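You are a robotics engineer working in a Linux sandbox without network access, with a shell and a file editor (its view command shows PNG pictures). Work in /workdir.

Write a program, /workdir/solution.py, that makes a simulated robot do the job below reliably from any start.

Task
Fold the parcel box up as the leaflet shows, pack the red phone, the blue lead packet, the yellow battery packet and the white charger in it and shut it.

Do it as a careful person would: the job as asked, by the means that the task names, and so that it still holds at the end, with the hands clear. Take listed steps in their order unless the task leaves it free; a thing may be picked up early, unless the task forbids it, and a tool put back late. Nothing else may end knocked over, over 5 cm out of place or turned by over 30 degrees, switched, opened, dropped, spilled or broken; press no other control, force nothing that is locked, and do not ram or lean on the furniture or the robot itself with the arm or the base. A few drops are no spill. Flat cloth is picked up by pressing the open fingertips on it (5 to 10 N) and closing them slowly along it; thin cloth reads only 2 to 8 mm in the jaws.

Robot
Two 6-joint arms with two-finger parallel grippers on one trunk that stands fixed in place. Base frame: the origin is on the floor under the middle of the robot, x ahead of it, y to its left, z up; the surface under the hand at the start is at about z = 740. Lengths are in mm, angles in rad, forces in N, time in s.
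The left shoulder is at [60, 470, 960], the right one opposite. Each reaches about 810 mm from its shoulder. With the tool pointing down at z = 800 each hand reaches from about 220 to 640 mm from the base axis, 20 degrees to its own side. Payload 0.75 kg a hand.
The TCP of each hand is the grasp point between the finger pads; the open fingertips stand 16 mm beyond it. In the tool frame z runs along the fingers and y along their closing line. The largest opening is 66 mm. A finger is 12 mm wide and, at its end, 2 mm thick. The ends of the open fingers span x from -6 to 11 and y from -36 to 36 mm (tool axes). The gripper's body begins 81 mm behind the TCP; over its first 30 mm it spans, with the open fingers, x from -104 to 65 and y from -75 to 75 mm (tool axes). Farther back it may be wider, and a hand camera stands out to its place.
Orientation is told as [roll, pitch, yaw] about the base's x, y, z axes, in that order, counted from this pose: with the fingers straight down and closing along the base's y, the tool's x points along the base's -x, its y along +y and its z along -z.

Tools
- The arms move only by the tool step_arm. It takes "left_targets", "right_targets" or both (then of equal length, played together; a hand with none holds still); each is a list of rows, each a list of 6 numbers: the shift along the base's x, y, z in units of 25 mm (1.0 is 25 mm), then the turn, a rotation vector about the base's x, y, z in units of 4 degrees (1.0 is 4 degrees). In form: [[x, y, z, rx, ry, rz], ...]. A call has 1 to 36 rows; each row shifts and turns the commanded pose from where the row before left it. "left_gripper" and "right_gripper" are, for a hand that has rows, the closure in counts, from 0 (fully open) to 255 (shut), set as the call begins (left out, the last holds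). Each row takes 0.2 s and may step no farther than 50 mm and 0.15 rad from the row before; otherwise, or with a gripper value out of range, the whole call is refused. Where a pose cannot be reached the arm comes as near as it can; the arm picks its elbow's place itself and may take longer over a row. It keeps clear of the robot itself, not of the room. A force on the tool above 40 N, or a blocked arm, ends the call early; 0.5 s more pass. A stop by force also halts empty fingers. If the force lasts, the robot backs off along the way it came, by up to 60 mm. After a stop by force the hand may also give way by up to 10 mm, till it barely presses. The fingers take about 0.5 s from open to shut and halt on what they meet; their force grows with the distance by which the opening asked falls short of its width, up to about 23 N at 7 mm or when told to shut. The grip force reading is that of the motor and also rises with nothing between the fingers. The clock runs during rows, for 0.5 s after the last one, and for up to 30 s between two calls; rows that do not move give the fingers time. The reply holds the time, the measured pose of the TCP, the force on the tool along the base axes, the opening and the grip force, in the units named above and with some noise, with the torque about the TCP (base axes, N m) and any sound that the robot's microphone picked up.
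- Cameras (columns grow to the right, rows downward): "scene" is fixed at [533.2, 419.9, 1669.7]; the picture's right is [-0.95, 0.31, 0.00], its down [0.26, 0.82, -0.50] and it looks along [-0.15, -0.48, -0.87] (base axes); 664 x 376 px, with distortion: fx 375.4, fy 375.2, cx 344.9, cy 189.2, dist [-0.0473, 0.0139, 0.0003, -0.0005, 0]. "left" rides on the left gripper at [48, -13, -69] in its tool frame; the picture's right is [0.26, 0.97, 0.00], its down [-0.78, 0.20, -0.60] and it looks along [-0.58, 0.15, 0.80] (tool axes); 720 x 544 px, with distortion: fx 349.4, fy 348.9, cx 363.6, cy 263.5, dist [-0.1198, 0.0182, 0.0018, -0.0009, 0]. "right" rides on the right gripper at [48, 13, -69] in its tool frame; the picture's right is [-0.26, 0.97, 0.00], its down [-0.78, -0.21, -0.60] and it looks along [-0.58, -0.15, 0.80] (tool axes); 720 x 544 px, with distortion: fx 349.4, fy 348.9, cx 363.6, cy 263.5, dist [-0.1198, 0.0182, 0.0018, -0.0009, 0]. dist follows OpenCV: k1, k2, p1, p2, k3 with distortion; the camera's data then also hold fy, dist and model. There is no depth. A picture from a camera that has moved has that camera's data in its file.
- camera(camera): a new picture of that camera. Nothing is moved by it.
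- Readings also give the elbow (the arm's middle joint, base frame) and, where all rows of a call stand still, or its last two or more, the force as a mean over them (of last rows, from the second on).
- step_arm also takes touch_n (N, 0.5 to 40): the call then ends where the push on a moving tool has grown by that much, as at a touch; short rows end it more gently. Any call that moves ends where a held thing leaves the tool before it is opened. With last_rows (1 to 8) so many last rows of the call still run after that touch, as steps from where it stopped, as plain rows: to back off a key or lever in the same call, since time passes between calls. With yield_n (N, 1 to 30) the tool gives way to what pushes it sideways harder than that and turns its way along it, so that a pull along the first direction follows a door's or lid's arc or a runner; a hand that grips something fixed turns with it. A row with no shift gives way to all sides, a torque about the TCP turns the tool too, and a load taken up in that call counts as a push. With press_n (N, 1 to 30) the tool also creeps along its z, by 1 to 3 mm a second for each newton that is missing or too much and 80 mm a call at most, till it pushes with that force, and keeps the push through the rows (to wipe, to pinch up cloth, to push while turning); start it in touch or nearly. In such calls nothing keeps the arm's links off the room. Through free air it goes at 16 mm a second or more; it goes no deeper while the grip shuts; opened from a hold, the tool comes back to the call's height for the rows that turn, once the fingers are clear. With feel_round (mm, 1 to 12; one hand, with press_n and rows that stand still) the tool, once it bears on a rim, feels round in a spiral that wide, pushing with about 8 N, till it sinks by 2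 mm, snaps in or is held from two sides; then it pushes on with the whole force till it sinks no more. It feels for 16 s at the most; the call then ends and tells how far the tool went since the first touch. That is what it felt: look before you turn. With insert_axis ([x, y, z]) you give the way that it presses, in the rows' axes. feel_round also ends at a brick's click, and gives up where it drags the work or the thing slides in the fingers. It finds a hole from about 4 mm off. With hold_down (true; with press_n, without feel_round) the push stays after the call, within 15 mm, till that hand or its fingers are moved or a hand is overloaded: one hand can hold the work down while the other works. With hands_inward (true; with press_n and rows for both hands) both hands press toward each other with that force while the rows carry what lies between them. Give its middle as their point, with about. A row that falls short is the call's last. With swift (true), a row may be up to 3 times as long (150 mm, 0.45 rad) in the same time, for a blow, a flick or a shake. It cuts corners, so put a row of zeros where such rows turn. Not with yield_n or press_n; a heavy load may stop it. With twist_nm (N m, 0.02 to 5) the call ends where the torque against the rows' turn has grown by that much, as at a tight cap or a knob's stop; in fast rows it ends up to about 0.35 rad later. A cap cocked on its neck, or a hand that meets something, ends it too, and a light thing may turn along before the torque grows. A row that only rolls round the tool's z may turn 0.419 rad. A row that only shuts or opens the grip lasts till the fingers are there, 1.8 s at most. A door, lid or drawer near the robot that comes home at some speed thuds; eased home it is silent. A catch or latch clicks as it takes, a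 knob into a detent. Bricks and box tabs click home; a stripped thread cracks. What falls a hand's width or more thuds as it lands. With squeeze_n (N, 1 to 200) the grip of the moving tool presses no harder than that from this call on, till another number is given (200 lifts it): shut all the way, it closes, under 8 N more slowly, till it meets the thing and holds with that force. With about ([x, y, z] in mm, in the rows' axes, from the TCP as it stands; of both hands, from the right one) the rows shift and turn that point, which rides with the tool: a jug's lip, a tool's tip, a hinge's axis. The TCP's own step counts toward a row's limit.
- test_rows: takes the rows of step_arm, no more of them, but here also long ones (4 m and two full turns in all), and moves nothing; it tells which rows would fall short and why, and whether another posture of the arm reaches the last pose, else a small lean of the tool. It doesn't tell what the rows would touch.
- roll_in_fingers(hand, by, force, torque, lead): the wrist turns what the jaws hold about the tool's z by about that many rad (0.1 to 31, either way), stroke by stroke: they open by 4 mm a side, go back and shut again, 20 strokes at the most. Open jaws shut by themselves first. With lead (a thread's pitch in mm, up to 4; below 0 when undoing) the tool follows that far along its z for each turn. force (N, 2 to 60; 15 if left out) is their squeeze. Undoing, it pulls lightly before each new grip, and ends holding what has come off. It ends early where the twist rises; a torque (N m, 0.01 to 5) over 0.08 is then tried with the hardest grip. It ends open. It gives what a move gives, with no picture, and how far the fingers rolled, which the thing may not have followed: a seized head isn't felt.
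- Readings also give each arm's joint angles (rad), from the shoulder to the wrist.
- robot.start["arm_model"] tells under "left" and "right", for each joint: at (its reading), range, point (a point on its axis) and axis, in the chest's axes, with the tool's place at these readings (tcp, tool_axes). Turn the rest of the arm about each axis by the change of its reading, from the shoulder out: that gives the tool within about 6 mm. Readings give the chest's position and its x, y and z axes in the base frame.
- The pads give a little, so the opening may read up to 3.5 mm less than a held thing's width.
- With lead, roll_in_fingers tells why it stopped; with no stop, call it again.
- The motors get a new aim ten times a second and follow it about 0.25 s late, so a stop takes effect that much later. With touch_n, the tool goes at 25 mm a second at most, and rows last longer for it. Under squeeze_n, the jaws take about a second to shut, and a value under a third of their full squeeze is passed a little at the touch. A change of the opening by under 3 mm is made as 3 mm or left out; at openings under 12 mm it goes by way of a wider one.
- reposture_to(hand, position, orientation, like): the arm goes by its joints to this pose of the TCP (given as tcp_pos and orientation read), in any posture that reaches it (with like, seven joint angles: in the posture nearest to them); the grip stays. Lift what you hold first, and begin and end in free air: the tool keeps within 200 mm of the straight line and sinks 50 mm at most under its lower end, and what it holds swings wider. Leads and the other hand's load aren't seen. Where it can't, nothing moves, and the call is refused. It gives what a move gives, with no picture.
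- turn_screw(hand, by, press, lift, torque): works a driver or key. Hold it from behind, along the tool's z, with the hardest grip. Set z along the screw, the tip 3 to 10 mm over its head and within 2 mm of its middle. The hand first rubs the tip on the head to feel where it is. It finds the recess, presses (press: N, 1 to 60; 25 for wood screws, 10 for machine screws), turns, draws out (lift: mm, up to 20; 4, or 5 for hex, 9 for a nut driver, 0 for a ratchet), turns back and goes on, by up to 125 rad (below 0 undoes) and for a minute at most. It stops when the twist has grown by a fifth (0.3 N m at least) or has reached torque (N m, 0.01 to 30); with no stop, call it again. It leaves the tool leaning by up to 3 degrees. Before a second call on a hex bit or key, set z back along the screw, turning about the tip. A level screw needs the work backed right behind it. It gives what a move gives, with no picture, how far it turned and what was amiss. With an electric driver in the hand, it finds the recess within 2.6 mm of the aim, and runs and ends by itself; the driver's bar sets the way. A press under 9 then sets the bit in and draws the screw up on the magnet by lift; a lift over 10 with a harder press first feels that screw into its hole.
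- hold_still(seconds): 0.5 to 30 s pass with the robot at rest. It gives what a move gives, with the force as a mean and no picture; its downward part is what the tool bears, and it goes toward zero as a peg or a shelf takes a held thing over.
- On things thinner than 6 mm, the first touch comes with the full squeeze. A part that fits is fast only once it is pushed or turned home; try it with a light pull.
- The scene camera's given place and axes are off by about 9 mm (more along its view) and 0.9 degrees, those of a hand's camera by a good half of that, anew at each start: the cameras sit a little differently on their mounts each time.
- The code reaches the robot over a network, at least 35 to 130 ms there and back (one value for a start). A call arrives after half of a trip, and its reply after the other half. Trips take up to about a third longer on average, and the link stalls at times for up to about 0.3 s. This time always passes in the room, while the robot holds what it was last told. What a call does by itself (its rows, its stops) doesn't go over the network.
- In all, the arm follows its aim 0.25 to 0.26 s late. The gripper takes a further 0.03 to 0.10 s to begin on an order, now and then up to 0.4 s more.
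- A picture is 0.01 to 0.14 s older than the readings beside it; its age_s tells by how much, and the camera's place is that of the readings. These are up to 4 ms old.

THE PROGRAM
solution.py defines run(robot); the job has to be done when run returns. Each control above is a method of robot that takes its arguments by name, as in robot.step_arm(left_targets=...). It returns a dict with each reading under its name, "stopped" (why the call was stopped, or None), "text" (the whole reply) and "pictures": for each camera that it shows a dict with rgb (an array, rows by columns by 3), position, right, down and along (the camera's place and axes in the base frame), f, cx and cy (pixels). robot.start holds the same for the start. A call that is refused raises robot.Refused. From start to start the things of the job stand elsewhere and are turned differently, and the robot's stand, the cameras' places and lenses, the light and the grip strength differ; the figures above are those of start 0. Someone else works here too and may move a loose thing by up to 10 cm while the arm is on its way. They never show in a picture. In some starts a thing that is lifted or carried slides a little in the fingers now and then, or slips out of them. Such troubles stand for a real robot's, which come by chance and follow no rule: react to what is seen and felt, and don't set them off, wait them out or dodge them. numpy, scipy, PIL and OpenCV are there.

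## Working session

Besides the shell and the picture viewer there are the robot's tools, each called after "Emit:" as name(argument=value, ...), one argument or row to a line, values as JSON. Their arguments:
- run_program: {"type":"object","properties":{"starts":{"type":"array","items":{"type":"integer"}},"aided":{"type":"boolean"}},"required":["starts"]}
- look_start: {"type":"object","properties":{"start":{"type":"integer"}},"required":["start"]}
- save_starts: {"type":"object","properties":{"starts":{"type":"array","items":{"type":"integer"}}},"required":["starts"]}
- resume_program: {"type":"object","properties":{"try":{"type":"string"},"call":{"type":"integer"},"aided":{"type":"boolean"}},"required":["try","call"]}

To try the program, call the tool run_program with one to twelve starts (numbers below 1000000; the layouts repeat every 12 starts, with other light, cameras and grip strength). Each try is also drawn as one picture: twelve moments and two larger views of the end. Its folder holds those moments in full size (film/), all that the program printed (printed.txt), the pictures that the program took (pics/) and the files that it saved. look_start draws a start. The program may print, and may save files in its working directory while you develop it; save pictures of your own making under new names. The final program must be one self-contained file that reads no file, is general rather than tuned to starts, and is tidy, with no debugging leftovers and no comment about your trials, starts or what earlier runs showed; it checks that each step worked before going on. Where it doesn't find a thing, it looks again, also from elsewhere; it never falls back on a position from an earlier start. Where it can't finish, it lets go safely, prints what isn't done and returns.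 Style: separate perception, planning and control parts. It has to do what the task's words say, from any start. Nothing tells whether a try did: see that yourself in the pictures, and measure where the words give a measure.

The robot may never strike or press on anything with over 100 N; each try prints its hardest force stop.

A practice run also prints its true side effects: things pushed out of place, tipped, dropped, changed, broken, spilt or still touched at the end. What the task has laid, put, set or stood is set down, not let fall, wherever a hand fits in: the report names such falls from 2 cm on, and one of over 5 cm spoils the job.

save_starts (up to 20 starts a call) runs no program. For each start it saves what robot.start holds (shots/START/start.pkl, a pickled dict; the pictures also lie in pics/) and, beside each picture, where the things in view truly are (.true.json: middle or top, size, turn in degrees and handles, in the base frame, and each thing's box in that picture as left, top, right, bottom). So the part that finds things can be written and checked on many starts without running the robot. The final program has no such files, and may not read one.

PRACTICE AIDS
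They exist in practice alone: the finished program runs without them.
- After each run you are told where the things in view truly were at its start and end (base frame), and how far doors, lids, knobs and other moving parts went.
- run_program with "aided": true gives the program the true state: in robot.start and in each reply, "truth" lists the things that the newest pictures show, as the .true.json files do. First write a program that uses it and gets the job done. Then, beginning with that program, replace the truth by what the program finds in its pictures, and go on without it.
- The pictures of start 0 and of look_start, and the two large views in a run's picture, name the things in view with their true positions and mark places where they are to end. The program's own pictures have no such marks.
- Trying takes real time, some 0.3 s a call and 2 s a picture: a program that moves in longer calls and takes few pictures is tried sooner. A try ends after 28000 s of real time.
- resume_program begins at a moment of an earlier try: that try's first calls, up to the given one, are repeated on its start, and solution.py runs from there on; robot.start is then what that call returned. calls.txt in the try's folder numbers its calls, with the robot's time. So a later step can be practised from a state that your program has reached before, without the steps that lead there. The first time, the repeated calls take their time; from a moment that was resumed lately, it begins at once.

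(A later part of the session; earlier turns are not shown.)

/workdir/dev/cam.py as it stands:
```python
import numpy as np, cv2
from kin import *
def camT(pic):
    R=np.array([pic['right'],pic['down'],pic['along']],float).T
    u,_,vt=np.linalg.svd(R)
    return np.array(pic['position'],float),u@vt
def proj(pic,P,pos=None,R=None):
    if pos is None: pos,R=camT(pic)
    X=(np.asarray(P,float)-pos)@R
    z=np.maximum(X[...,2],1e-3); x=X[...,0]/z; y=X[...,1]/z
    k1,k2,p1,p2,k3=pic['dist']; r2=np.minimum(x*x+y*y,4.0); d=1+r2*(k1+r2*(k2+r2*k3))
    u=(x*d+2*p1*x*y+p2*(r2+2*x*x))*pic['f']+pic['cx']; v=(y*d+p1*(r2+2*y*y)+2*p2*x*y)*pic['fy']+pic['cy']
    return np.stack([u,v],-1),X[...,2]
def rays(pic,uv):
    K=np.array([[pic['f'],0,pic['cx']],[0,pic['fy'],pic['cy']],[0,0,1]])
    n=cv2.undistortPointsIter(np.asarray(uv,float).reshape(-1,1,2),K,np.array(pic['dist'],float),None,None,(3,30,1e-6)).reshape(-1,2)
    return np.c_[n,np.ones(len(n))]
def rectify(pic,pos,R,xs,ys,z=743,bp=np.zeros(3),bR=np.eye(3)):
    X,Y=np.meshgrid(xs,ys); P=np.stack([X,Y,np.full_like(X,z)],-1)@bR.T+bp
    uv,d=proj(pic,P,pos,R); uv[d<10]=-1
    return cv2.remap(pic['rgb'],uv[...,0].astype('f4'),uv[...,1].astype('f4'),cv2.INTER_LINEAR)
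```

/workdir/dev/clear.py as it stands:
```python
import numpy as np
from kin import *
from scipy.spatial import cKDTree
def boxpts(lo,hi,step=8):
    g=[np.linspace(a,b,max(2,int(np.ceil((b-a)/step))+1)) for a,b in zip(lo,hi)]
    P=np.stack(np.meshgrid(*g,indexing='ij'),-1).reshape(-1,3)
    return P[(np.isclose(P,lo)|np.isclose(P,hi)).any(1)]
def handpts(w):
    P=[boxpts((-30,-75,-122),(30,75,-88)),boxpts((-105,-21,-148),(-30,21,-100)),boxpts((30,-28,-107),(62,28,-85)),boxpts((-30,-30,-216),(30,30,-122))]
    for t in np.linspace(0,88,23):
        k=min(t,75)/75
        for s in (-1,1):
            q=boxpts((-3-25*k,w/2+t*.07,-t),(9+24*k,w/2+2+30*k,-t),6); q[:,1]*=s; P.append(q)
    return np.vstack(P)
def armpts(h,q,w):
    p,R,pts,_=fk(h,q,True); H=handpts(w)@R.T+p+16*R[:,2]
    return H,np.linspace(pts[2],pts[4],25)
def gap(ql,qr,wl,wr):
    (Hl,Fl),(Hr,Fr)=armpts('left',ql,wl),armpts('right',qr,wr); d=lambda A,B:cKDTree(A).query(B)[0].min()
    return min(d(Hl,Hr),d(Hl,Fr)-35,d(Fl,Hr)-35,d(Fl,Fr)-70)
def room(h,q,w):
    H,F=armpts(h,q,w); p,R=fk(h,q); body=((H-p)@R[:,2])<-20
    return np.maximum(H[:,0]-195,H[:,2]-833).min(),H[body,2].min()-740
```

```bash
cd /workdir && grep -n "def " dev/ctl.py | head -60; grep -n -A22 "def drag\|def tow" dev/ctl.py | head -80; grep -n "drag" runs/053_start*/log.txt | cut -c1-200 | head -30
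```

```text
7:def grav(h,q):
15:    def __init__(s,h,r):
21:    def read(s,r):
25:    def tip(s,q=None):
27:    def goal(s): return s.tip(s.qd)
28:    def solve(s,p,R,near=None):
31:    def rows(s,qs):
42:    def resync(s):
44:    def learn(s):
51:def lerp(a,b,n):
55:    def __init__(s,robot,resume=None):
63:    def done(s):
65:    def save(s):
67:    def play(s,qs,grip={},free=(),**kw):
93:    def qpath(s,h,poses,step=8,turn=4):
104:    def line(s,h,poses,step=8,turn=4,grip=None,free=False,**kw):
106:    def jpath(s,h,p,R):
112:    def go(s,h,p,R,grip=None):
114:    def look(s,c,tag=''):
119:    def say(s,tag,h,truth=True):
124:def tool(az,tilt,spin=0):
127:def cal7(g):
131:def truecam(e,mnt,off):
135:def at(p,R,pt=(0,0,0),F=(0,0,0)): return (np.asarray(p,float)-R@np.asarray(pt,float),R,np.r_[F,np.cross(R@(np.asarray(pt,float)+[0,0,TIP]),F)])
136:def boxpose(g,c='scene'):
138:def B(g,x,y,z): return g.st['bp']+Rz(g.st['yaw'])@np.array([x,y,z],float)
139:def T(g,az,tilt,spin=0): return tool(az+g.st['yaw'],tilt,spin)
141:def low(R,w=66):
145:def V(g,x,y,z): return Rz(g.st['yaw'])@np.array([x,y,z],float)
146:def press(g,h,p,R,F=12,w=66,grip=0):
151:def rise(g,h,dz=70,**k):
153:def drag(g,h,C,yaw,F=12):
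160:def setF(g,h,F):
163:def sync(g):
167:def W(g,p,R,pt=(0,0,0),F=(0,0,0)):
169:def count(w): return int(np.clip(255*(1-w/66),0,255))
170:def hand(az,roll,flip,lean=0):
173:def fold(g,h,H,az,L,flip,rounds,tag='',z=2.6):
175:    def PB(ro,w,F,d,dz=0):
194:def hold(g,h,xy,az,lean=33,F=22,w=66,z=2.6):
197:def lift(g,h,H,az,L,flip,tag='',z=2.6,ro=27,sq=16,wait=3,d=None):
200:    def PB(ro,w,F,dz=0):
208:def sweep(g,h,H,az,L,flip,th0,th1,wait,tag='',lean=0,r=40,F=0,first=True):
221:def park(g,h):
225:def ear(g,h,sx,sy,e0=-18,e1=115,wait=4,lean=30,r=42,z=9):
227:    def P(e,o=1.3,z=z):
234:def strip(g,h,flip=-1,x=0,y0=-81.7,az=-90,L=114.5,top=88,wait=4,push=14):
247:def roll(g,h,flip=-1,lean=22,x=0):
249:    def P(u,z,ro,y,F=0):
262:def inbox(g,h,pt):
264:def sweep(g,h,H,az,L,flip,th0,th1,wait,tag='',lean=0,r=42):
281:def ear(g,h,sx,sy,e0=-28,lean=30,r=42,z=15,wend=20,wait=6):
284:    def P(e,o=1.3,z=z):
292:def front(g,h,flip=-1,x=0,skip=0):
295:    def P(u,z,ro,y,F=(0,0)):
302:    def C(fw,ps,F=0): return P(57*cs(fw)[0]+33*cs(ps)[0],57*cs(fw)[1]+33*cs(ps)[1],ps-90,0,(-F*cs(fw)[1],F*cs(fw)[0]))
306:def roll(g,h,flip=-1,lean=0,x=0):
308:    def P(u,z,ro,y,F=0):
320:def FP(g,x=0,flip=-1,lean=0):
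322:    def P(u,z,ro,y,F=(0,0)):
153:def drag(g,h,C,yaw,F=12):
154-    p,R=g.arm[h].goal(); M=Rz(yaw-g.st['yaw']); C=np.array([*C,740.]); n=8; w=rv(M); ps=[]
155-    for i in range(1,n+1):
156-        Mi=rm(w*i/n); ps.append([g.st['bp']+(C-g.st['bp'])*i/n+Mi@(p-g.st['bp']),Mi@R])
157-    d=ps[-1][0]-p; d=d/max(np.linalg.norm(d),15)*.35*F
158-    g.line(h,[(a,b,d+[0,0,-F]) for a,b in ps]+[(*ps[-1],(0,0,-F))])
159-    g.st['bp']=C; g.st['yaw']=yaw
160-def setF(g,h,F):
161-    p,R=g.arm[h].goal(); return g.qpath(h,[(p,R,F)])
162-
163-def sync(g):
164-    t={x['name'].replace('parcel box ',''):x for x in g.r.get('truth',[])}
165-    if 'parcel box' in t: b=t['parcel box']; g.st['bp']=np.array(b['centre'][:2]+[740.]); g.st['yaw']=b['yaw']
166-    else: print('no truth')
167-def W(g,p,R,pt=(0,0,0),F=(0,0,0)):
168-    M=Rz(g.st['yaw']); return at(g.st['bp']+M@np.asarray(p,float),M@R,pt,M@np.asarray(F,float))
169-def count(w): return int(np.clip(255*(1-w/66),0,255))
170-def hand(az,roll,flip,lean=0):
171-    """closing line toward azimuth az; roll>0 moves the wrist against az; flip=+1: camera looks to the left of az"""
172-    return Rz(az)@Ry(-roll)@tool(90*flip,lean)
173-def fold(g,h,H,az,L,flip,rounds,tag='',z=2.6):
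174-    n=Rz(az)@np.array([1.,0,0]); H=np.array([*H,z])
175-    def PB(ro,w,F,d,dz=0):
--
359:def tow(g,h,C,yaw,lean=15):
360-    """pinch the front wall and pull the box to C"""
361-    P=FP(g,lean=0); g.go(h,*P(-3.3,120,0,0)[:2],grip=count(50)); g.line(h,[P(-3.3,70,0,0)],step=12,free=True); g.line(h,[P(-3.3,35,0,0)],step=8,free=True)
362-    g.line(h,[P(-3.3,35,0,0)]*5,grip=255,squeeze_n=200); g.say('pinched',h)
363-    g.st['bp']=np.array([*C,740.]); g.st['yaw']=yaw; P=FP(g)
364-    g.line(h,[P(-3.3,35,0,0)],step=10); g.say('towed',h)
365-    g.line(h,[P(-3.3,35,0,0)]*3,grip=count(50)); g.line(h,[P(-3.3,110,0,0)],step=15,free=True); g.say('free',h)
366-def pack(g,h,it,xy,lean=14):
367-    a=g.arm[h]; c=np.array([*it['centre'][:2],740.]); w,l,ht=it['size']; zt=ht/2-2; best=None
368-    for az in (it['yaw']+90,it['yaw']-90):
369-        for sp in (0,180):
370-            R=tool(az,lean,sp); q=a.solve(c+[0,0,zt],R); q2=a.solve(*W(g,[*xy,zt],tool(90,lean,sp))[:2])
371-            if ok(q,.1) and ok(q2,.05):
372-                s=np.abs(q-q2)[3:].sum()+sp/90
373-                if best is None or s<best[0]: best=(s,R,sp)
374-    _,R,sp=best; pt=(3,0,0)
375-    g.go(h,*at(c+[0,0,130],R,pt)[:2],grip=0); g.line(h,[at(c+[0,0,40],R,pt)],step=14,free=True); g.line(h,[at(c+[0,0,zt],R,pt)],step=8)
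376-    g.line(h,[at(c+[0,0,zt],R,pt)]*5,grip=255,squeeze_n=200); g.say('grip',h,False)
377-    g.line(h,[at(c+[0,0,110],R,pt)],step=12); Q=lambda z:W(g,[*xy,z+zt+2.6],tool(90,lean,sp),pt)
378-    g.go(h,*Q(100)[:2]); g.line(h,[Q(35)],step=12,free=True); g.line(h,[Q(-2)],step=5); g.say('down',h,False)
379-    g.line(h,[Q(-1)]*2,grip=count(w+6)); g.line(h,[Q(100)],step=12,free=True)
380-    for t in g.r['truth']:
381-        if t['name']==it['name']: print(t['name'],Rz(-g.st['yaw'])@(np.array(t['centre'])-g.st['bp']),t['yaw'],t['tilt'],'want',xy)
runs/053_start1/log.txt:41:#50 drag (('right', 'base', 0, 0, 0, 0, 0, 66.0, 18), array([443., -46., 191.]), array([ 410., -140.,  180.]), array([ 416., -131.,  189.]))
runs/053_start1/log.txt:108:#123 drag (('right', 'base', 60, 0, 0, 0, 0, 66.0, 18), array([ 409., -131.,  187.]), array([440., -20., 190.]), array([442., -40., 186.]))
runs/053_start1/log.txt:132:#148 drag (('right', 'base', 60, 0, 0, 0, 0, 66.0, 18), array([444., -41., 186.]), array([440., -20., 190.]), array([443., -27., 187.]))
runs/053_start1/log.txt:287:#312 drag (('right', 'base', 0, 0, 225, 15, 0, 66.0, 18), array([479., -33., 176.]), array([455., -20., 180.]), array([457., -21., 178.]))
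runs/053_start4/log.txt:17:#28 drag (('right', 'base', 0, 0, 0, 0, 0, 66.0, 18), array([418., -31., 153.]), array([ 425., -120.,  180.]), array([424., -99., 159.]))
runs/053_start4/log.txt:26:#36 drag (('right', 'base', 0, 0, 0, 0, 0, 66.0, 18), array([424., -99., 159.]), array([ 425., -120.,  180.]), array([ 426., -113.,  161.]))
runs/053_start4/log.txt:35:#44 drag (('right', 'base', 0, 0, 0, 0, 0, 66.0, 18), array([ 426., -113.,  161.]), array([ 425., -120.,  180.]), array([ 429., -116.,  162.]))
runs/053_start4/log.txt:44:#52 drag (('right', 'base', 0, 0, 0, 0, 0, 66.0, 18), array([ 429., -116.,  162.]), array([ 425., -120.,  180.]), array([ 431., -117.,  162.]))
runs/053_start4/log.txt:53:#60 drag (('right', 'base', 0, 0, 0, 0, 0, 66.0, 18), array([ 431., -117.,  162.]), array([ 425., -120.,  180.]), array([ 431., -118.,  162.]))
runs/053_start4/log.txt:62:#68 drag (('right', 'base', 0, 0, 0, 0, 0, 66.0, 18), array([ 431., -118.,  162.]), array([ 425., -120.,  180.]), array([ 428., -118.,  162.]))
runs/053_start4/log.txt:71:#76 drag (('right', 'base', 0, 0, 0, 0, 0, 66.0, 18), array([ 428., -118.,  162.]), array([ 425., -120.,  180.]), array([ 428., -118.,  162.]))
runs/053_start4/log.txt:80:#84 drag (('right', 'base', 0, 0, 0, 0, 0, 66.0, 18), array([ 428., -118.,  162.]), array([ 425., -120.,  180.]), array([ 428., -118.,  162.]))
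runs/053_start4/log.txt:90:#94 drag (('right', 'base', 0, 0, 0, 0, 0, 66.0, 18), array([ 428., -118.,  162.]), array([ 425., -120.,  180.]), array([ 429., -119.,  162.]))
runs/053_start4/log.txt:100:#104 drag (('right', 'base', 0, 0, 0, 0, 0, 66.0, 18), array([ 429., -119.,  162.]), array([ 425., -120.,  180.]), array([ 427., -120.,  162.]))
runs/053_start4/log.txt:110:#114 drag (('right', 'base', 0, 0, 0, 0, 0, 66.0, 18), array([ 427., -120.,  162.]), array([ 425., -120.,  180.]), array([ 427., -120.,  162.]))
runs/053_start4/log.txt:120:#124 drag (('right', 'base', 0, 0, 0, 0, 0, 66.0, 18), array([ 427., -120.,  162.]), array([ 425., -120.,  180.]), array([ 427., -120.,  162.]))
runs/053_start4/log.txt:136:#146 drag (('right', 'base', 0, 0, 0, 0, 0, 66.0, 18), array([ 424., -120.,  162.]), array([ 425., -120.,  180.]), array([ 427., -120.,  162.]))
runs/053_start4/log.txt:146:#156 drag (('right', 'base', 0, 0, 0, 0, 0, 66.0, 18), array([ 427., -120.,  162.]), array([ 425., -120.,  180.]), array([ 424., -120.,  163.]))
runs/053_start4/log.txt:156:#166 drag (('right', 'base', 0, 0, 0, 0, 0, 66.0, 18), array([ 424., -120.,  163.]), array([ 425., -120.,  180.]), array([ 424., -120.,  163.]))
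runs/053_start4/log.txt:166:#176 drag (('right', 'base', 0, 0, 0, 0, 0, 66.0, 18), array([ 424., -120.,  163.]), array([ 425., -120.,  180.]), array([ 425., -120.,  163.]))
runs/053_start4/log.txt:176:#186 drag (('right', 'base', 0, 0, 0, 0, 0, 66.0, 18), array([ 425., -120.,  163.]), array([ 425., -120.,  180.]), array([ 425., -120.,  163.]))
runs/053_start4/log.txt:186:#196 drag (('right', 'base', 0, 0, 0, 0, 0, 66.0, 18), array([ 425., -120.,  163.]), array([ 425., -120.,  180.]), array([ 424., -119.,  163.]))
runs/053_start4/log.txt:196:#206 drag (('right', 'base', 0, 0, 0, 0, 0, 66.0, 18), array([ 424., -119.,  163.]), array([ 425., -120.,  180.]), array([ 424., -119.,  163.]))
runs/053_start4/log.txt:206:#216 drag (('right', 'base', 0, 0, 0, 0, 0, 66.0, 18), array([ 424., -119.,  163.]), array([ 425., -120.,  180.]), array([ 424., -119.,  163.]))
runs/053_start4/log.txt:216:#226 drag (('right', 'base', 0, 0, 0, 0, 0, 66.0, 18), array([ 424., -119.,  163.]), array([ 425., -120.,  180.]), array([ 424., -119.,  163.]))
runs/053_start4/log.txt:226:#236 drag (('right', 'base', 0, 0, 0, 0, 0, 66.0, 18), array([ 424., -119.,  163.]), array([ 425., -120.,  180.]), array([ 424., -119.,  163.]))
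runs/053_start4/log.txt:236:#246 drag (('right', 'base', 0, 0, 0, 0, 0, 66.0, 18), array([ 424., -119.,  163.]), array([ 425., -120.,  180.]), array([ 424., -119.,  163.]))
runs/053_start4/log.txt:246:#256 drag (('right', 'base', 0, 0, 0, 0, 0, 66.0, 18), array([ 424., -119.,  163.]), array([ 425., -120.,  180.]), array([ 424., -119.,  163.]))
runs/053_start4/log.txt:262:#278 drag (('right', 'base', 0, 0, 0, 0, 0, 66.0, 18), array([ 422., -118.,  163.]), array([ 425., -120.,  180.]), array([ 424., -118.,  163.]))
runs/053_start4/log.txt:272:#288 drag (('right', 'base', 0, 0, 0, 0, 0, 66.0, 18), array([ 424., -118.,  163.]), array([ 425., -120.,  180.]), array([ 425., -118.,  163.]))
```

```bash
cd /workdir && for r in 005 006 007 008 009; do ls -d runs/${r}_*; head -c 900 runs/${r}_*/printed.txt; echo; done; sed -n 8,36p runs/053_start4/log.txt | cut -c1-170
```

```text
runs/005_start7

runs/006_start7
#1 a r [ 399.9 -100.7  897.1] err [-0.1 -0.7 -2.9] F [ 8.2 10.   0.7] w 66.0
#2 a l [377.1  71.3 896.3] err [-2.9  1.3 -3.7] F [-0.5  1.2  3.1] w 66.0
#3 a r [ 401.5 -102.1  900.2] err [ 1.5 -2.1  0.2] F [ 3.5  3.1 -1.1] w 66.0
#5 a r [ 400.5 -102.4  900.8] err [ 0.5 -2.4  0.8] F [ 1.7  1.4 -1.2] w 66.0
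#7 a r [ 401.  -101.5  901.3] err [ 1.  -1.5  1.3] F [7.4 7.5 0.3] w 66.0
#9 a r [ 400.4 -101.4  902.7] err [ 0.4 -1.4  2.7] F [ 2.2  0.4 -2.2] w 66.0
#11 a r [ 400.  -100.9  903.2] err [-0.  -0.9  3.2] F [-0.8 -1.1 -1.7] w 66.0
#19 a l [359.9 215.5 794.6] err [-0.1  0.5 -5.4] F [ 4.  -2.1 -1.4] w 66.0
#20 a l [358.3 215.9 765. ] err [-1.7  0.9  0. ] F [ 1.1 -0.4  2.5] w 66.0

runs/007_start7
#1 a r [377.4 -42.4 797.4] err [-0.3  0.3 -2.6] F [ 6.8  7.9 -2.6] w 66.0 [374.0, -13.0, 741.0] -173.0 0 {}
#2 z10 r [377.9 -45.2 746.7] err [ 0.2 -2.4 -3.3] F [-0.5 -0.5  1.8] w 66.0 [374.0, -13.0, 741.0] -173.0 0 {}
#3 z3 r [377.8 -44.6 745.3] err [ 0.1 -1.8  2.3] F [-5.3 -8.4  9.6] w 66.0 [374.0, -12.0, 741.0] -173.0 0 {}
#4 z-5 r [380.6 -40.9 745.2] err [ 3.   1.9 10.2] F [ -7.4 -10.1  15.9] w 66.0 [377.0, -8.0, 741.0] -173.0 0 {}
#5 z-15 r [383.9 -36.  745.7] err [ 6.2  6.8 20.7] F [ -8.4 -11.5  23.7] w 66.0 [381.0, -3.0, 741.0] -174.0 0 {}
#6 z-25 r [386.6 -32.9 746.1] err [ 8.9  9.9 31.1] F [-11.9 -16.4  32.6] w 66.0 [383.0, 0.0, 741.0] -174.0 0 {'front wall': 0.7}
#8 drag r [391.2 -82.3 747.1] err [ 6.3 20.  32.1] F [ 5.  12.  14.5] w 66.0 [386.0, -44.0, 741.0] -172.0 0 {}
#9 a l [356.  144.  816.2] err [-3.5 -0.1 -2.5] F [ 1.9 -0.8  1.9] w 66.0 [386.0, -45.0, 741.0] -172.0 0 {}

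runs/008_start7
#25 y-175 l [378.8 104.1 809.1] err [2.  6.  0.5] F [-5.9 11.9 -0.4] w 66.0 [398.0, -60.0, 741.0] -176.0 0 {'inner wall': 31.9, 'wall top': 15.3}
#26 y-160 l [381.   83.1 820.7] err [ 2.7 -0.1  7. ] F [-5.4  8.3  8.3] w 65.3 [398.0, -61.0, 741.0] -176.0 0 {'inner wall': 62.9, 'wall top': 11.6}
#27 y-140 l [382.7  64.4 808.8] err [2.2 1.1 0.1] F [-4.3  4.9  3.3] w 66.0 [398.0, -60.0, 741.0] -176.0 0 {'inner wall': 30.6, 'wall top': 1.0}
#28 y-110 l [385.1  34.9 803.5] err [ 1.5  1.4 -0.1] F [-4.9  3.6  4. ] w 66.0 [398.0, -60.0, 741.0] -176.0 0 {'wall top': 1.0, 'inner wall': 30.6}
#29 y-84 l [386.9   9.4 799.2] err [0.5 1.8 0.5] F [-4.5  4.8  3.2] w 66.0 [398.0, -60.0, 741.0] -176.0 0 {'wall top': 1.0, 'inner wall': 30.6}
#32 rel l [374.3 124.8 797.9] err [ 0.1  1.9 -0.8] F [ 4.9 -3.5 -6. ] w 66.0 [398.0, -60.0, 741.0] -176.0 0 {'inner wall': 29.7, 'wall top': 0.9}
#34 rel l [373.8 125.4
runs/009_start7
#3 press r [378.4 -55.5 742.9] err [-0.6 -1.7 -1.3] F [ 3.3  3.4 16.5] w 65.8 [375.0, -12.0, 741.0] -173.0 0 
#4 drag r [ 430.6 -113.7  743.4] err [ 0.6 -2.6 -0.8] F [9.6 5.1 4.3] w 66.0 [417.0, -56.0, 741.0] -175.0 0 
#7 up r [ 350.7 -248.8  900.6] err [0.7 1.2 0.6] F [ 5.7  4.7 -0.7] w 66.0 [417.0, -56.0, 741.0] -175.0 0 
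#11 hold l [414.6 -24.6 747.9] err [-0.8 -1.3  0.2] F [ 7.6 -9.1 16.8] w 66.0 [417.0, -56.0, 741.0] -175.0 0 
#13 above r [283.4 -85.9 754.6] err [-2.2 -1.5 -3.1] F [1.1 0.3 2.8] w 66.0 [417.0, -56.0, 741.0] -175.0 0 
#14 table r [282.8 -85.8 747.1] err [-2.9 -1.4 -1.3] F [-1.1 -3.9 10.2] w 66.0 [417.0, -56.0, 741.0] -175.0 0 
#16 edge r [297.9 -85.3 748. ] err [ 3.3 -1.7 -0.4] F [-7.7 -3.7  1.3] w 66.0 [417.0, -55.0, 741.0] -175.0 0 
#17 arc10 r [300.2 -84.5 759.6] err [ 4.8 -0.9  0.4] F [-1.2 -0.5 -3.9] w 66.0 [417.0, -55.0, 741.0] -175.0 0 
#18 arc20 r [303.8 -85. 
#19 look r ok d[ 6. -0. -0.] 
#20   r [ 3.  0. 11.] e[0. 0. 0.] F[-1. -2.  2.] ff[0. 0. 0.] w66 g0
#21   r [3. 2. 4.] e[-0.  2.  1.] F[-0.  0. 25.] ff[  0.   0. -18.] w66 g0
#21 hold ('right', 'base', 0, 0, 0, 0, 0, array([417., -31., 153.]))
#22   r [ 5. -1.  4.] e[ 2. -1.  2.] F[-1. -3. 12.] ff[  0.   0. -18.] w66 g0
#23   r [ 5. -1. 91.] e[ 2. -1. -2.] F[-0.  1. -4.] ff[0. 0. 0.] w66 g0
#24 look r BAD d[  8. -21.  21.] 
#26 look r BAD d[  8. -21.  21.] 
#28 look r ok d[ 7. -0.  0.] 
#28 drag (('right', 'base', 0, 0, 0, 0, 0, 66.0, 18), array([418., -31., 153.]), array([ 425., -120.,  180.]), array([424., -99., 159.]))
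#29 look r ok d[ 7. -1.  0.] 
#31 look r ok d[ 7. -0.  0.] 
#32   r [ 3.  1. 11.] e[-0.  1.  0.] F[-1. -2.  3.] ff[0. 0. 0.] w66 g0
#33   r [3. 1. 3.] e[-1.  1.  0.] F[-2. -4. 25.] ff[  0.   0. -18.] w66 g0
#33 hold ('right', 'base', 0, 0, 0, 0, 0, array([424., -99., 159.]))
#34   r [ 6. -1.  3.] e[ 3. -1.  1.] F[ 0. -1. 11.] ff[  0.   0. -18.] w66 g0
#35   r [ 5. -1. 92.] e[ 2. -1. -1.] F[ 1. -0. -4.] ff[0. 0. 0.] w66 g0
#36 look r ok d[ 6. -1. -1.] 
#36 drag (('right', 'base', 0, 0, 0, 0, 0, 66.0, 18), array([424., -99., 159.]), array([ 425., -120.,  180.]), array([ 426., -113.,  161.]))
#37 look r ok d[ 6. -1. -1.] 
#39 look r ok d[ 6. -1. -1.] 
#40   r [ 3.  0. 11.] e[ 0.  0. -0.] F[-2. -1.  2.] ff[0. 0. 0.] w66 g0
#41   r [3. 1. 2.] e[-0.  1. -0.] F[ 2.  1. 21.] ff[  0.   0. -18.] w66 g0
#41 hold ('right', 'base', 0, 0, 0, 0, 0, array([ 426., -113.,  161.]))
#42   r [10. -3.  3.] e[ 7. -3.  0.] F[-2. -7. 10.] ff[  0.   0. -18.] w66 g0
#43   r [ 3.  0. 92.] e[ 0.  0. -0.] F[ 0.  1. -4.] ff[0. 0. 0.] w66 g0
#44 look r ok d[ 6. -0. -0.] 
#44 drag (('right', 'base', 0, 0, 0, 0, 0, 66.0, 18), array([ 426., -113.,  161.]), array([ 425., -120.,  180.]), array([ 429., -116.,  162.]))
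#45 look r ok d[ 6. -1. -0.] 
```

```bash
cd /workdir && grep -n "TROUBLE\|!" runs/053_start*/log.txt | cut -c1-190 | head -40; grep -n "^==" runs/053_start7/log.txt; sed -n '/== 1 /,/== 3 /p' runs/053_start7/log.txt | cut -c1-130
```

```text
runs/053_start1/log.txt:205:#224 ! stopped in row 3 (left hand): the held thing left the tool; the commanded pose is now the  []
runs/053_start1/log.txt:207:#226 ! stopped in row 3 (left hand): the held thing left the tool; the commanded pose is now the  []
runs/053_start1/log.txt:209:#228 ! stopped in row 2 (left hand): the held thing left the tool; the commanded pose is now the  []
runs/053_start1/log.txt:216:#234 TROUBLE the right hand finds no free way
runs/053_start1/log.txt:232:#249 ! stopped in row 4 (left hand): the held thing left the tool; the commanded pose is now the  []
runs/053_start1/log.txt:271:#293 ! stopped in row 5 (right hand): the force on the tool passed its limit at 40 N (the reading []
runs/053_start1/log.txt:272:#293 TROUBLE the right arm was stopped (stopped in row 5 (right hand): the force on the tool passed its limit at 40 N (the readings are from after the stop) (hand
runs/053_start4/log.txt:121:#124 TROUBLE the box can't be brought within reach
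runs/053_start4/log.txt:247:#256 TROUBLE the box can't be brought within reach
runs/053_start4/log.txt:373:#388 TROUBLE the box can't be brought within reach
runs/053_start4/log.txt:499:#520 TROUBLE the box can't be brought within reach
runs/053_start4/log.txt:529:    def recover(t,*a): LOG(f'#{P.n} TROUBLE',t); rec0(t,*a)
runs/053_start7/log.txt:78:#89 ! stopped in row 7 (left hand): the force on the tool passed its limit at 40 N (the readings []
runs/053_start7/log.txt:79:#89 TROUBLE the right arm was stopped (stopped in row 7 (left hand): the force on the tool passed its limit at 40 N (the readings are from after the stop); the com
runs/053_start7/log.txt:219:#236 ! stopped in row 2 (left hand): the held thing left the tool; the commanded pose is now the  []
runs/053_start7/log.txt:221:#238 ! stopped in row 2 (left hand): the held thing left the tool; the commanded pose is now the  []
runs/053_start7/log.txt:231:#249 !  ['heard: click, click']
runs/053_start9/log.txt:227:#231 TROUBLE the box can't be brought within reach
runs/053_start9/log.txt:341:#337 TROUBLE the box can't be brought within reach
runs/053_start9/log.txt:455:#443 TROUBLE the box can't be brought within reach
runs/053_start9/log.txt:571:#549 TROUBLE the box can't be brought within reach
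1:== 0 find the box and the things #0 t0
6:== 1 fold up the right side #14 t64
67:== 2 fold up the left side #76 t280
102:== 3 turn in the right back ear #113 t403
117:== 4 turn in the left back ear #129 t475
128:== 5 turn in the right front ear #140 t526
154:== 6 turn in the left front ear #169 t634
165:== 7 crease the inner wall #180 t686
194:== 8 raise the front wall #210 t793
206:== 9 lock the front wall #222 t836
238:== 10 raise the back wall #255 t949
263:== end #286 t1085
== 1 fold up the right side #14 t64
#16 look r ok d[6. 8. 1.] 
#19 look r ok d[6. 8. 1.] 
#20   r [ 2. -1. 11.] e[-1. -1.  1.] F[-2. -2.  3.] ff[0. 0. 0.] w66 g0
#21   r [3. 1. 2.] e[-0.  1. -1.] F[ 0.  3. 24.] ff[  0.   0. -18.] w66 g0
#21 hold ('right', 'base', 0, 0, 0, 0, 0, array([380.,  -5., 188.]))
#22   r [ 4. -1.  3.] e[ 1. -1.  1.] F[1. 1. 9.] ff[  0.   0. -18.] w66 g0
#23   r [ 4. -2. 91.] e[ 1. -2. -2.] F[ 2.  0. -4.] ff[0. 0. 0.] w66 g0
#24 look r ok d[6. 7. 1.] 
#24 drag (('right', 'base', 0, 0, 0, 0, 0, 66.0, 18), array([380.,  -5., 188.]), array([ 395., -160.,  200.]), array([ 391., -141.
#25 look r ok d[6. 7. 1.] 
#27 look r ok d[6. 7. 1.] 
#28   r [ 4.  0. 10.] e[ 1.  0. -1.] F[-3. -1.  3.] ff[0. 0. 0.] w66 g0
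#29   r [4. 1. 3.] e[ 1.  1. -0.] F[ 0.  1. 25.] ff[  0.   0. -18.] w66 g0
#29 hold ('right', 'base', 0, 0, 0, 0, 0, array([ 391., -141.,  195.]))
#30   r [4. 2. 3.] e[ 1.  2. -0.] F[7. 4. 8.] ff[  0.   0. -18.] w66 g0
#31   r [ 4. -0. 92.] e[ 1. -0. -1.] F[ 3.  2. -4.] ff[0. 0. 0.] w66 g0
#32 look r ok d[6. 7. 0.] 
#32 drag (('right', 'base', 0, 0, 0, 0, 0, 66.0, 18), array([ 391., -141.,  195.]), array([ 395., -160.,  200.]), array([ 397., -1
#33 look r ok d[6. 7. 0.] 
#35 look r ok d[6. 7. 0.] 
#36   r [ 3.  1. 10.] e[ 0.  1. -1.] F[-2. -1.  2.] ff[0. 0. 0.] w66 g0
#37   r [3. 1. 3.] e[0. 1. 0.] F[ 1.  2. 22.] ff[  0.   0. -18.] w66 g0
#37 hold ('right', 'base', 0, 0, 0, 0, 0, array([ 397., -156.,  196.]))
#38   r [ 3. -2.  3.] e[-0. -2. -0.] F[-6. -4.  9.] ff[  0.   0. -18.] w66 g0
#39   r [ 3.  0. 93.] e[0. 0. 0.] F[ 1.  1. -5.] ff[0. 0. 0.] w66 g0
#40 look r ok d[5. 7. 0.] 
#40 drag (('right', 'base', 0, 0, 0, 0, 0, 66.0, 18), array([ 397., -156.,  196.]), array([ 395., -160.,  200.]), array([ 397., -1
#41 look r ok d[5. 7. 0.] 
#43 look r ok d[5. 7. 0.] 
#44   r [ 5.  1. 11.] e[2. 1. 0.] F[-2. -0.  3.] ff[0. 0. 0.] w66 g0
#45   r [6. 1. 3.] e[3. 1. 0.] F[ 3.  3. 23.] ff[  0.   0. -18.] w66 g0
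#45 hold ('right', 'base', 0, 0, 0, 0, 0, array([ 397., -156.,  196.]))
#46   r [ 5. -2.  3.] e[ 2. -2.  0.] F[-1. -4. 10.] ff[  0.   0. -18.] w66 g0
#47   r [ 3. -0. 93.] e[ 0. -0. -0.] F[ 2.  0. -5.] ff[0. 0. 0.] w66 g0
#48 look r ok d[5. 8. 0.] 
#48 drag (('right', 'base', 0, 0, 0, 0, 0, 66.0, 18), array([ 397., -156.,  196.]), array([ 395., -160.,  200.]), array([ 398., -1
#50 look l ok d[5. 8. 0.] 
#53 look l ok d[5. 7. 0.] 
#54   l [-19. -62.  15.] e[-1. -1. -0.] F[  4. -10.   4.] ff[0. 0. 0.] w66 g0
#55   l [-19. -62.   7.] e[-1. -0. -0.] F[-6. 14. 21.] ff[  0.   0. -22.] w66 g0
#55 hold ('left', 'base', -18, -68.0, 90.0, 33, 0, array([ 398., -156.,  196.]))
#57 look r ok d[6. 5. 1.] 
#58   r [131.  57.   9.] e[ 2.  2. -1.] F[-1. -1.  3.] ff[0. 0. 0.] w66 g0
#59   r [130.  57.   2.] e[1. 2. 1.] F[-1.  1. 26.] ff[  0.   0. -20.] w66 g0
#60   r [127.  57.   2.] e[0. 2. 1.] F[14.  6. 28.] ff[ -4.  -0. -22.] w57 g16
#61   r [123.  57.  17.] e[ 4.  2. -1.] F[21.  6. 30.] ff[ -4.  -0. -22.] w52 g18
#62   r [127.  57.   9.] e[3. 2. 0.] F[-5. -1.  0.] ff[ 0.  0. -4.] w52 g6
#63   r [129.  54.  46.] e[-0. -1.  0.] F[ 1.  3. -5.] ff[0. 0. 0.] w66 g0
#64 look r ok d[6. 6. 1.] rs=16
#66 look r ok d[6. 6. 1.] rs=16
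#67   r [132.  57.  14.] e[1. 1. 0.] F[-3. -1.  3.] ff[0. 0. 0.] w66 g0
#68   r [36. 55. 27.] e[5. 0. 4.] F[17.  4. 16.] ff[0. 0. 0.] w66 g0
#69   r [34. 55. 24.] e[3. 0. 1.] F[16.  4. 12.] ff[-3. -0. -3.] w66 g0
#70   r [33. 55. 24.] e[2. 0. 0.] F[17.  4. 10.] ff[-5. -1. -4.] w66 g0
#71   r [33. 55. 23.] e[ 2.  0. -0.] F[15.  3.  9.] ff[-5. -1. -4.] w66 g0
#72   r [32. 55. 23.] e[ 1.  0. -1.] F[14.  4.  9.] ff[-5. -1. -4.] w66 g0
#73   r [32. 56. 23.] e[ 1.  0. -1.] F[15.  3.  8.] ff[-5. -1. -4.] w66 g0
#74   r [32. 56. 23.] e[ 1.  0. -1.] F[ 1. -0.  6.] ff[0. 0. 0.] w66 g0
#75   r [ 85.  56. 102.] e[ 2.  1. -0.] F[-4. -1. -2.] ff[0. 0. 0.] w66 g0
#76 look r ok d[7. 5. 1.] rs=88 rbe=-20 rfe=-20(-20?)
== 2 fold up the left side #76 t280
#77   l [ -17. -110.   81.] e[ 0. -0. -2.] F[-4.  9. -5.] ff[0. 0. 0.] w66 g0
#78 look l ok d[8. 8. 1.] rs=88 rbe=-20 rfe=-20(-20?)
#81 look l ok d[8. 8. 1.] rs=88 rbe=-20 rfe=-20(-20?)
#82   l [ 18. -61.  16.] e[0. 0. 1.] F[ 2. -8.  3.] ff[0. 0. 0.] w66 g0
#83   l [ 19. -61.   7.] e[ 1. -0. -0.] F[-4. 12. 21.] ff[  0.   0. -22.] w66 g0
#83 hold ('left', 'base', 18, -68.0, 90.0, 33, 0, array([ 402., -153.,  197.]))
#85 look r ok d[8. 6. 0.] rs=88 rbe=-20 rfe=-20(-20?)
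#86   r [-129.   55.   10.] e[-0. -0.  0.] F[-4. -1.  3.] ff[0. 0. 0.] w66 g0
#87   r [-129.   55.    1.] e[-0.  0. -0.] F[-6. -1. 27.] ff[  0.   0. -20.] w66 g0
#88   r [-128.   55.    2.] e[-2.  0.  0.] F[-16.  -2.  12.] ff[  4.  -0. -22.] w54 g12
#89 ! stopped in row 7 (left hand): the force on the tool passed its limit at 40 N (the readings []
#89 TROUBLE the right arm was stopped (stopped in row 7 (left hand): the force on the tool passed its limit at 40 N (the readings 
#90   l [  22. -114.   78.] e[-1. -2. -6.] F[-3. 10. -4.] ff[0. 0. 0.] w66 g0
#91   r [-92.  58.  94.] e[ 1.  1. -8.] F[-9. -4. -2.] ff[0. 0. 0.] w66 g0
#92 look l ok d[7. 5. 0.] rs=88 rfe=-20 ls=6
#93 look l ok d[7. 4. 0.] rs=88 rfe=-20 ls=6
#96 look l ok d[7. 4. 0.] rs=88 rbe=-20 rfe=-20 ls=6
#97   l [ 20. -61.  14.] e[ 2.  0. -1.] F[  2. -10.   4.] ff[0. 0. 0.] w66 g0
#98   l [ 19. -59.   8.] e[1. 2. 1.] F[-3. 14. 22.] ff[  0.   0. -22.] w66 g0
#98 hold ('left', 'base', 18, -68.0, 90.0, 33, 0, array([ 395., -157.,  195.]))
#100 look r ok d[8. 6. 1.] rs=88 rbe=-20 rfe=-20 ls=6
#101   r [-128.   55.    9.] e[ 4. -0. -4.] F[12.  4.  2.] ff[0. 0. 0.] w66 g0
#102   r [-38.  55.  32.] e[-8.  0.  8.] F[-9. -3.  5.] ff[0. 0. 0.] w66 g0
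#103   r [-34.  55.  28.] e[-3.  0.  4.] F[-9.  1. 13.] ff[ 5. -0. -7.] w66 g0
#104   r [-32.  56.  26.] e[-1.  1.  2.] F[-9. -0. 12.] ff[ 7. -0. -9.] w66 g1
#105   r [-29.  56.  20.] e[ 2.  1. -3.] F[-10.   0.   9.] ff[  7.  -1. -11.] w66 g0
#106   r [-29.  55.  20.] e[ 2.  0. -3.] F[-7.  2.  2.] ff[ 6. -1. -8.] w66 g0
#107   r [-30.  55.  23.] e[ 1. -0. -1.] F[-5.  2.  1.] ff[ 5. -1. -6.] w66 g0
#108   r [-30.  55.  23.] e[ 1. -0. -0.] F[-3.  2.  2.] ff[ 5. -1. -6.] w66 g0
#109   r [-30.  55.  24.] e[ 1. -0.  0.] F[-3.  1.  2.] ff[ 5. -1. -6.] w66 g0
#110   r [-30.  55.  24.] e[ 1. -1.  1.] F[-4.  2.  2.] ff[ 5. -1. -6.] w66 g0
#111   r [-34.  54.  27.] e[-3. -1.  3.] F[ 2.  0. -0.] ff[0. 0. 0.] w66 g0
#112   r [-83.  56. 102.] e[ 0.  1. -1.] F[11.  4.  0.] ff[0. 0. 0.] w66 g0
#113 look r ok d[7. 5. 1.] rs=88 rbe=-20 rfe=-20 ls=90 lbe=-34 lfe=-34(-20?)
== 3 turn in the right back ear #113 t403
```

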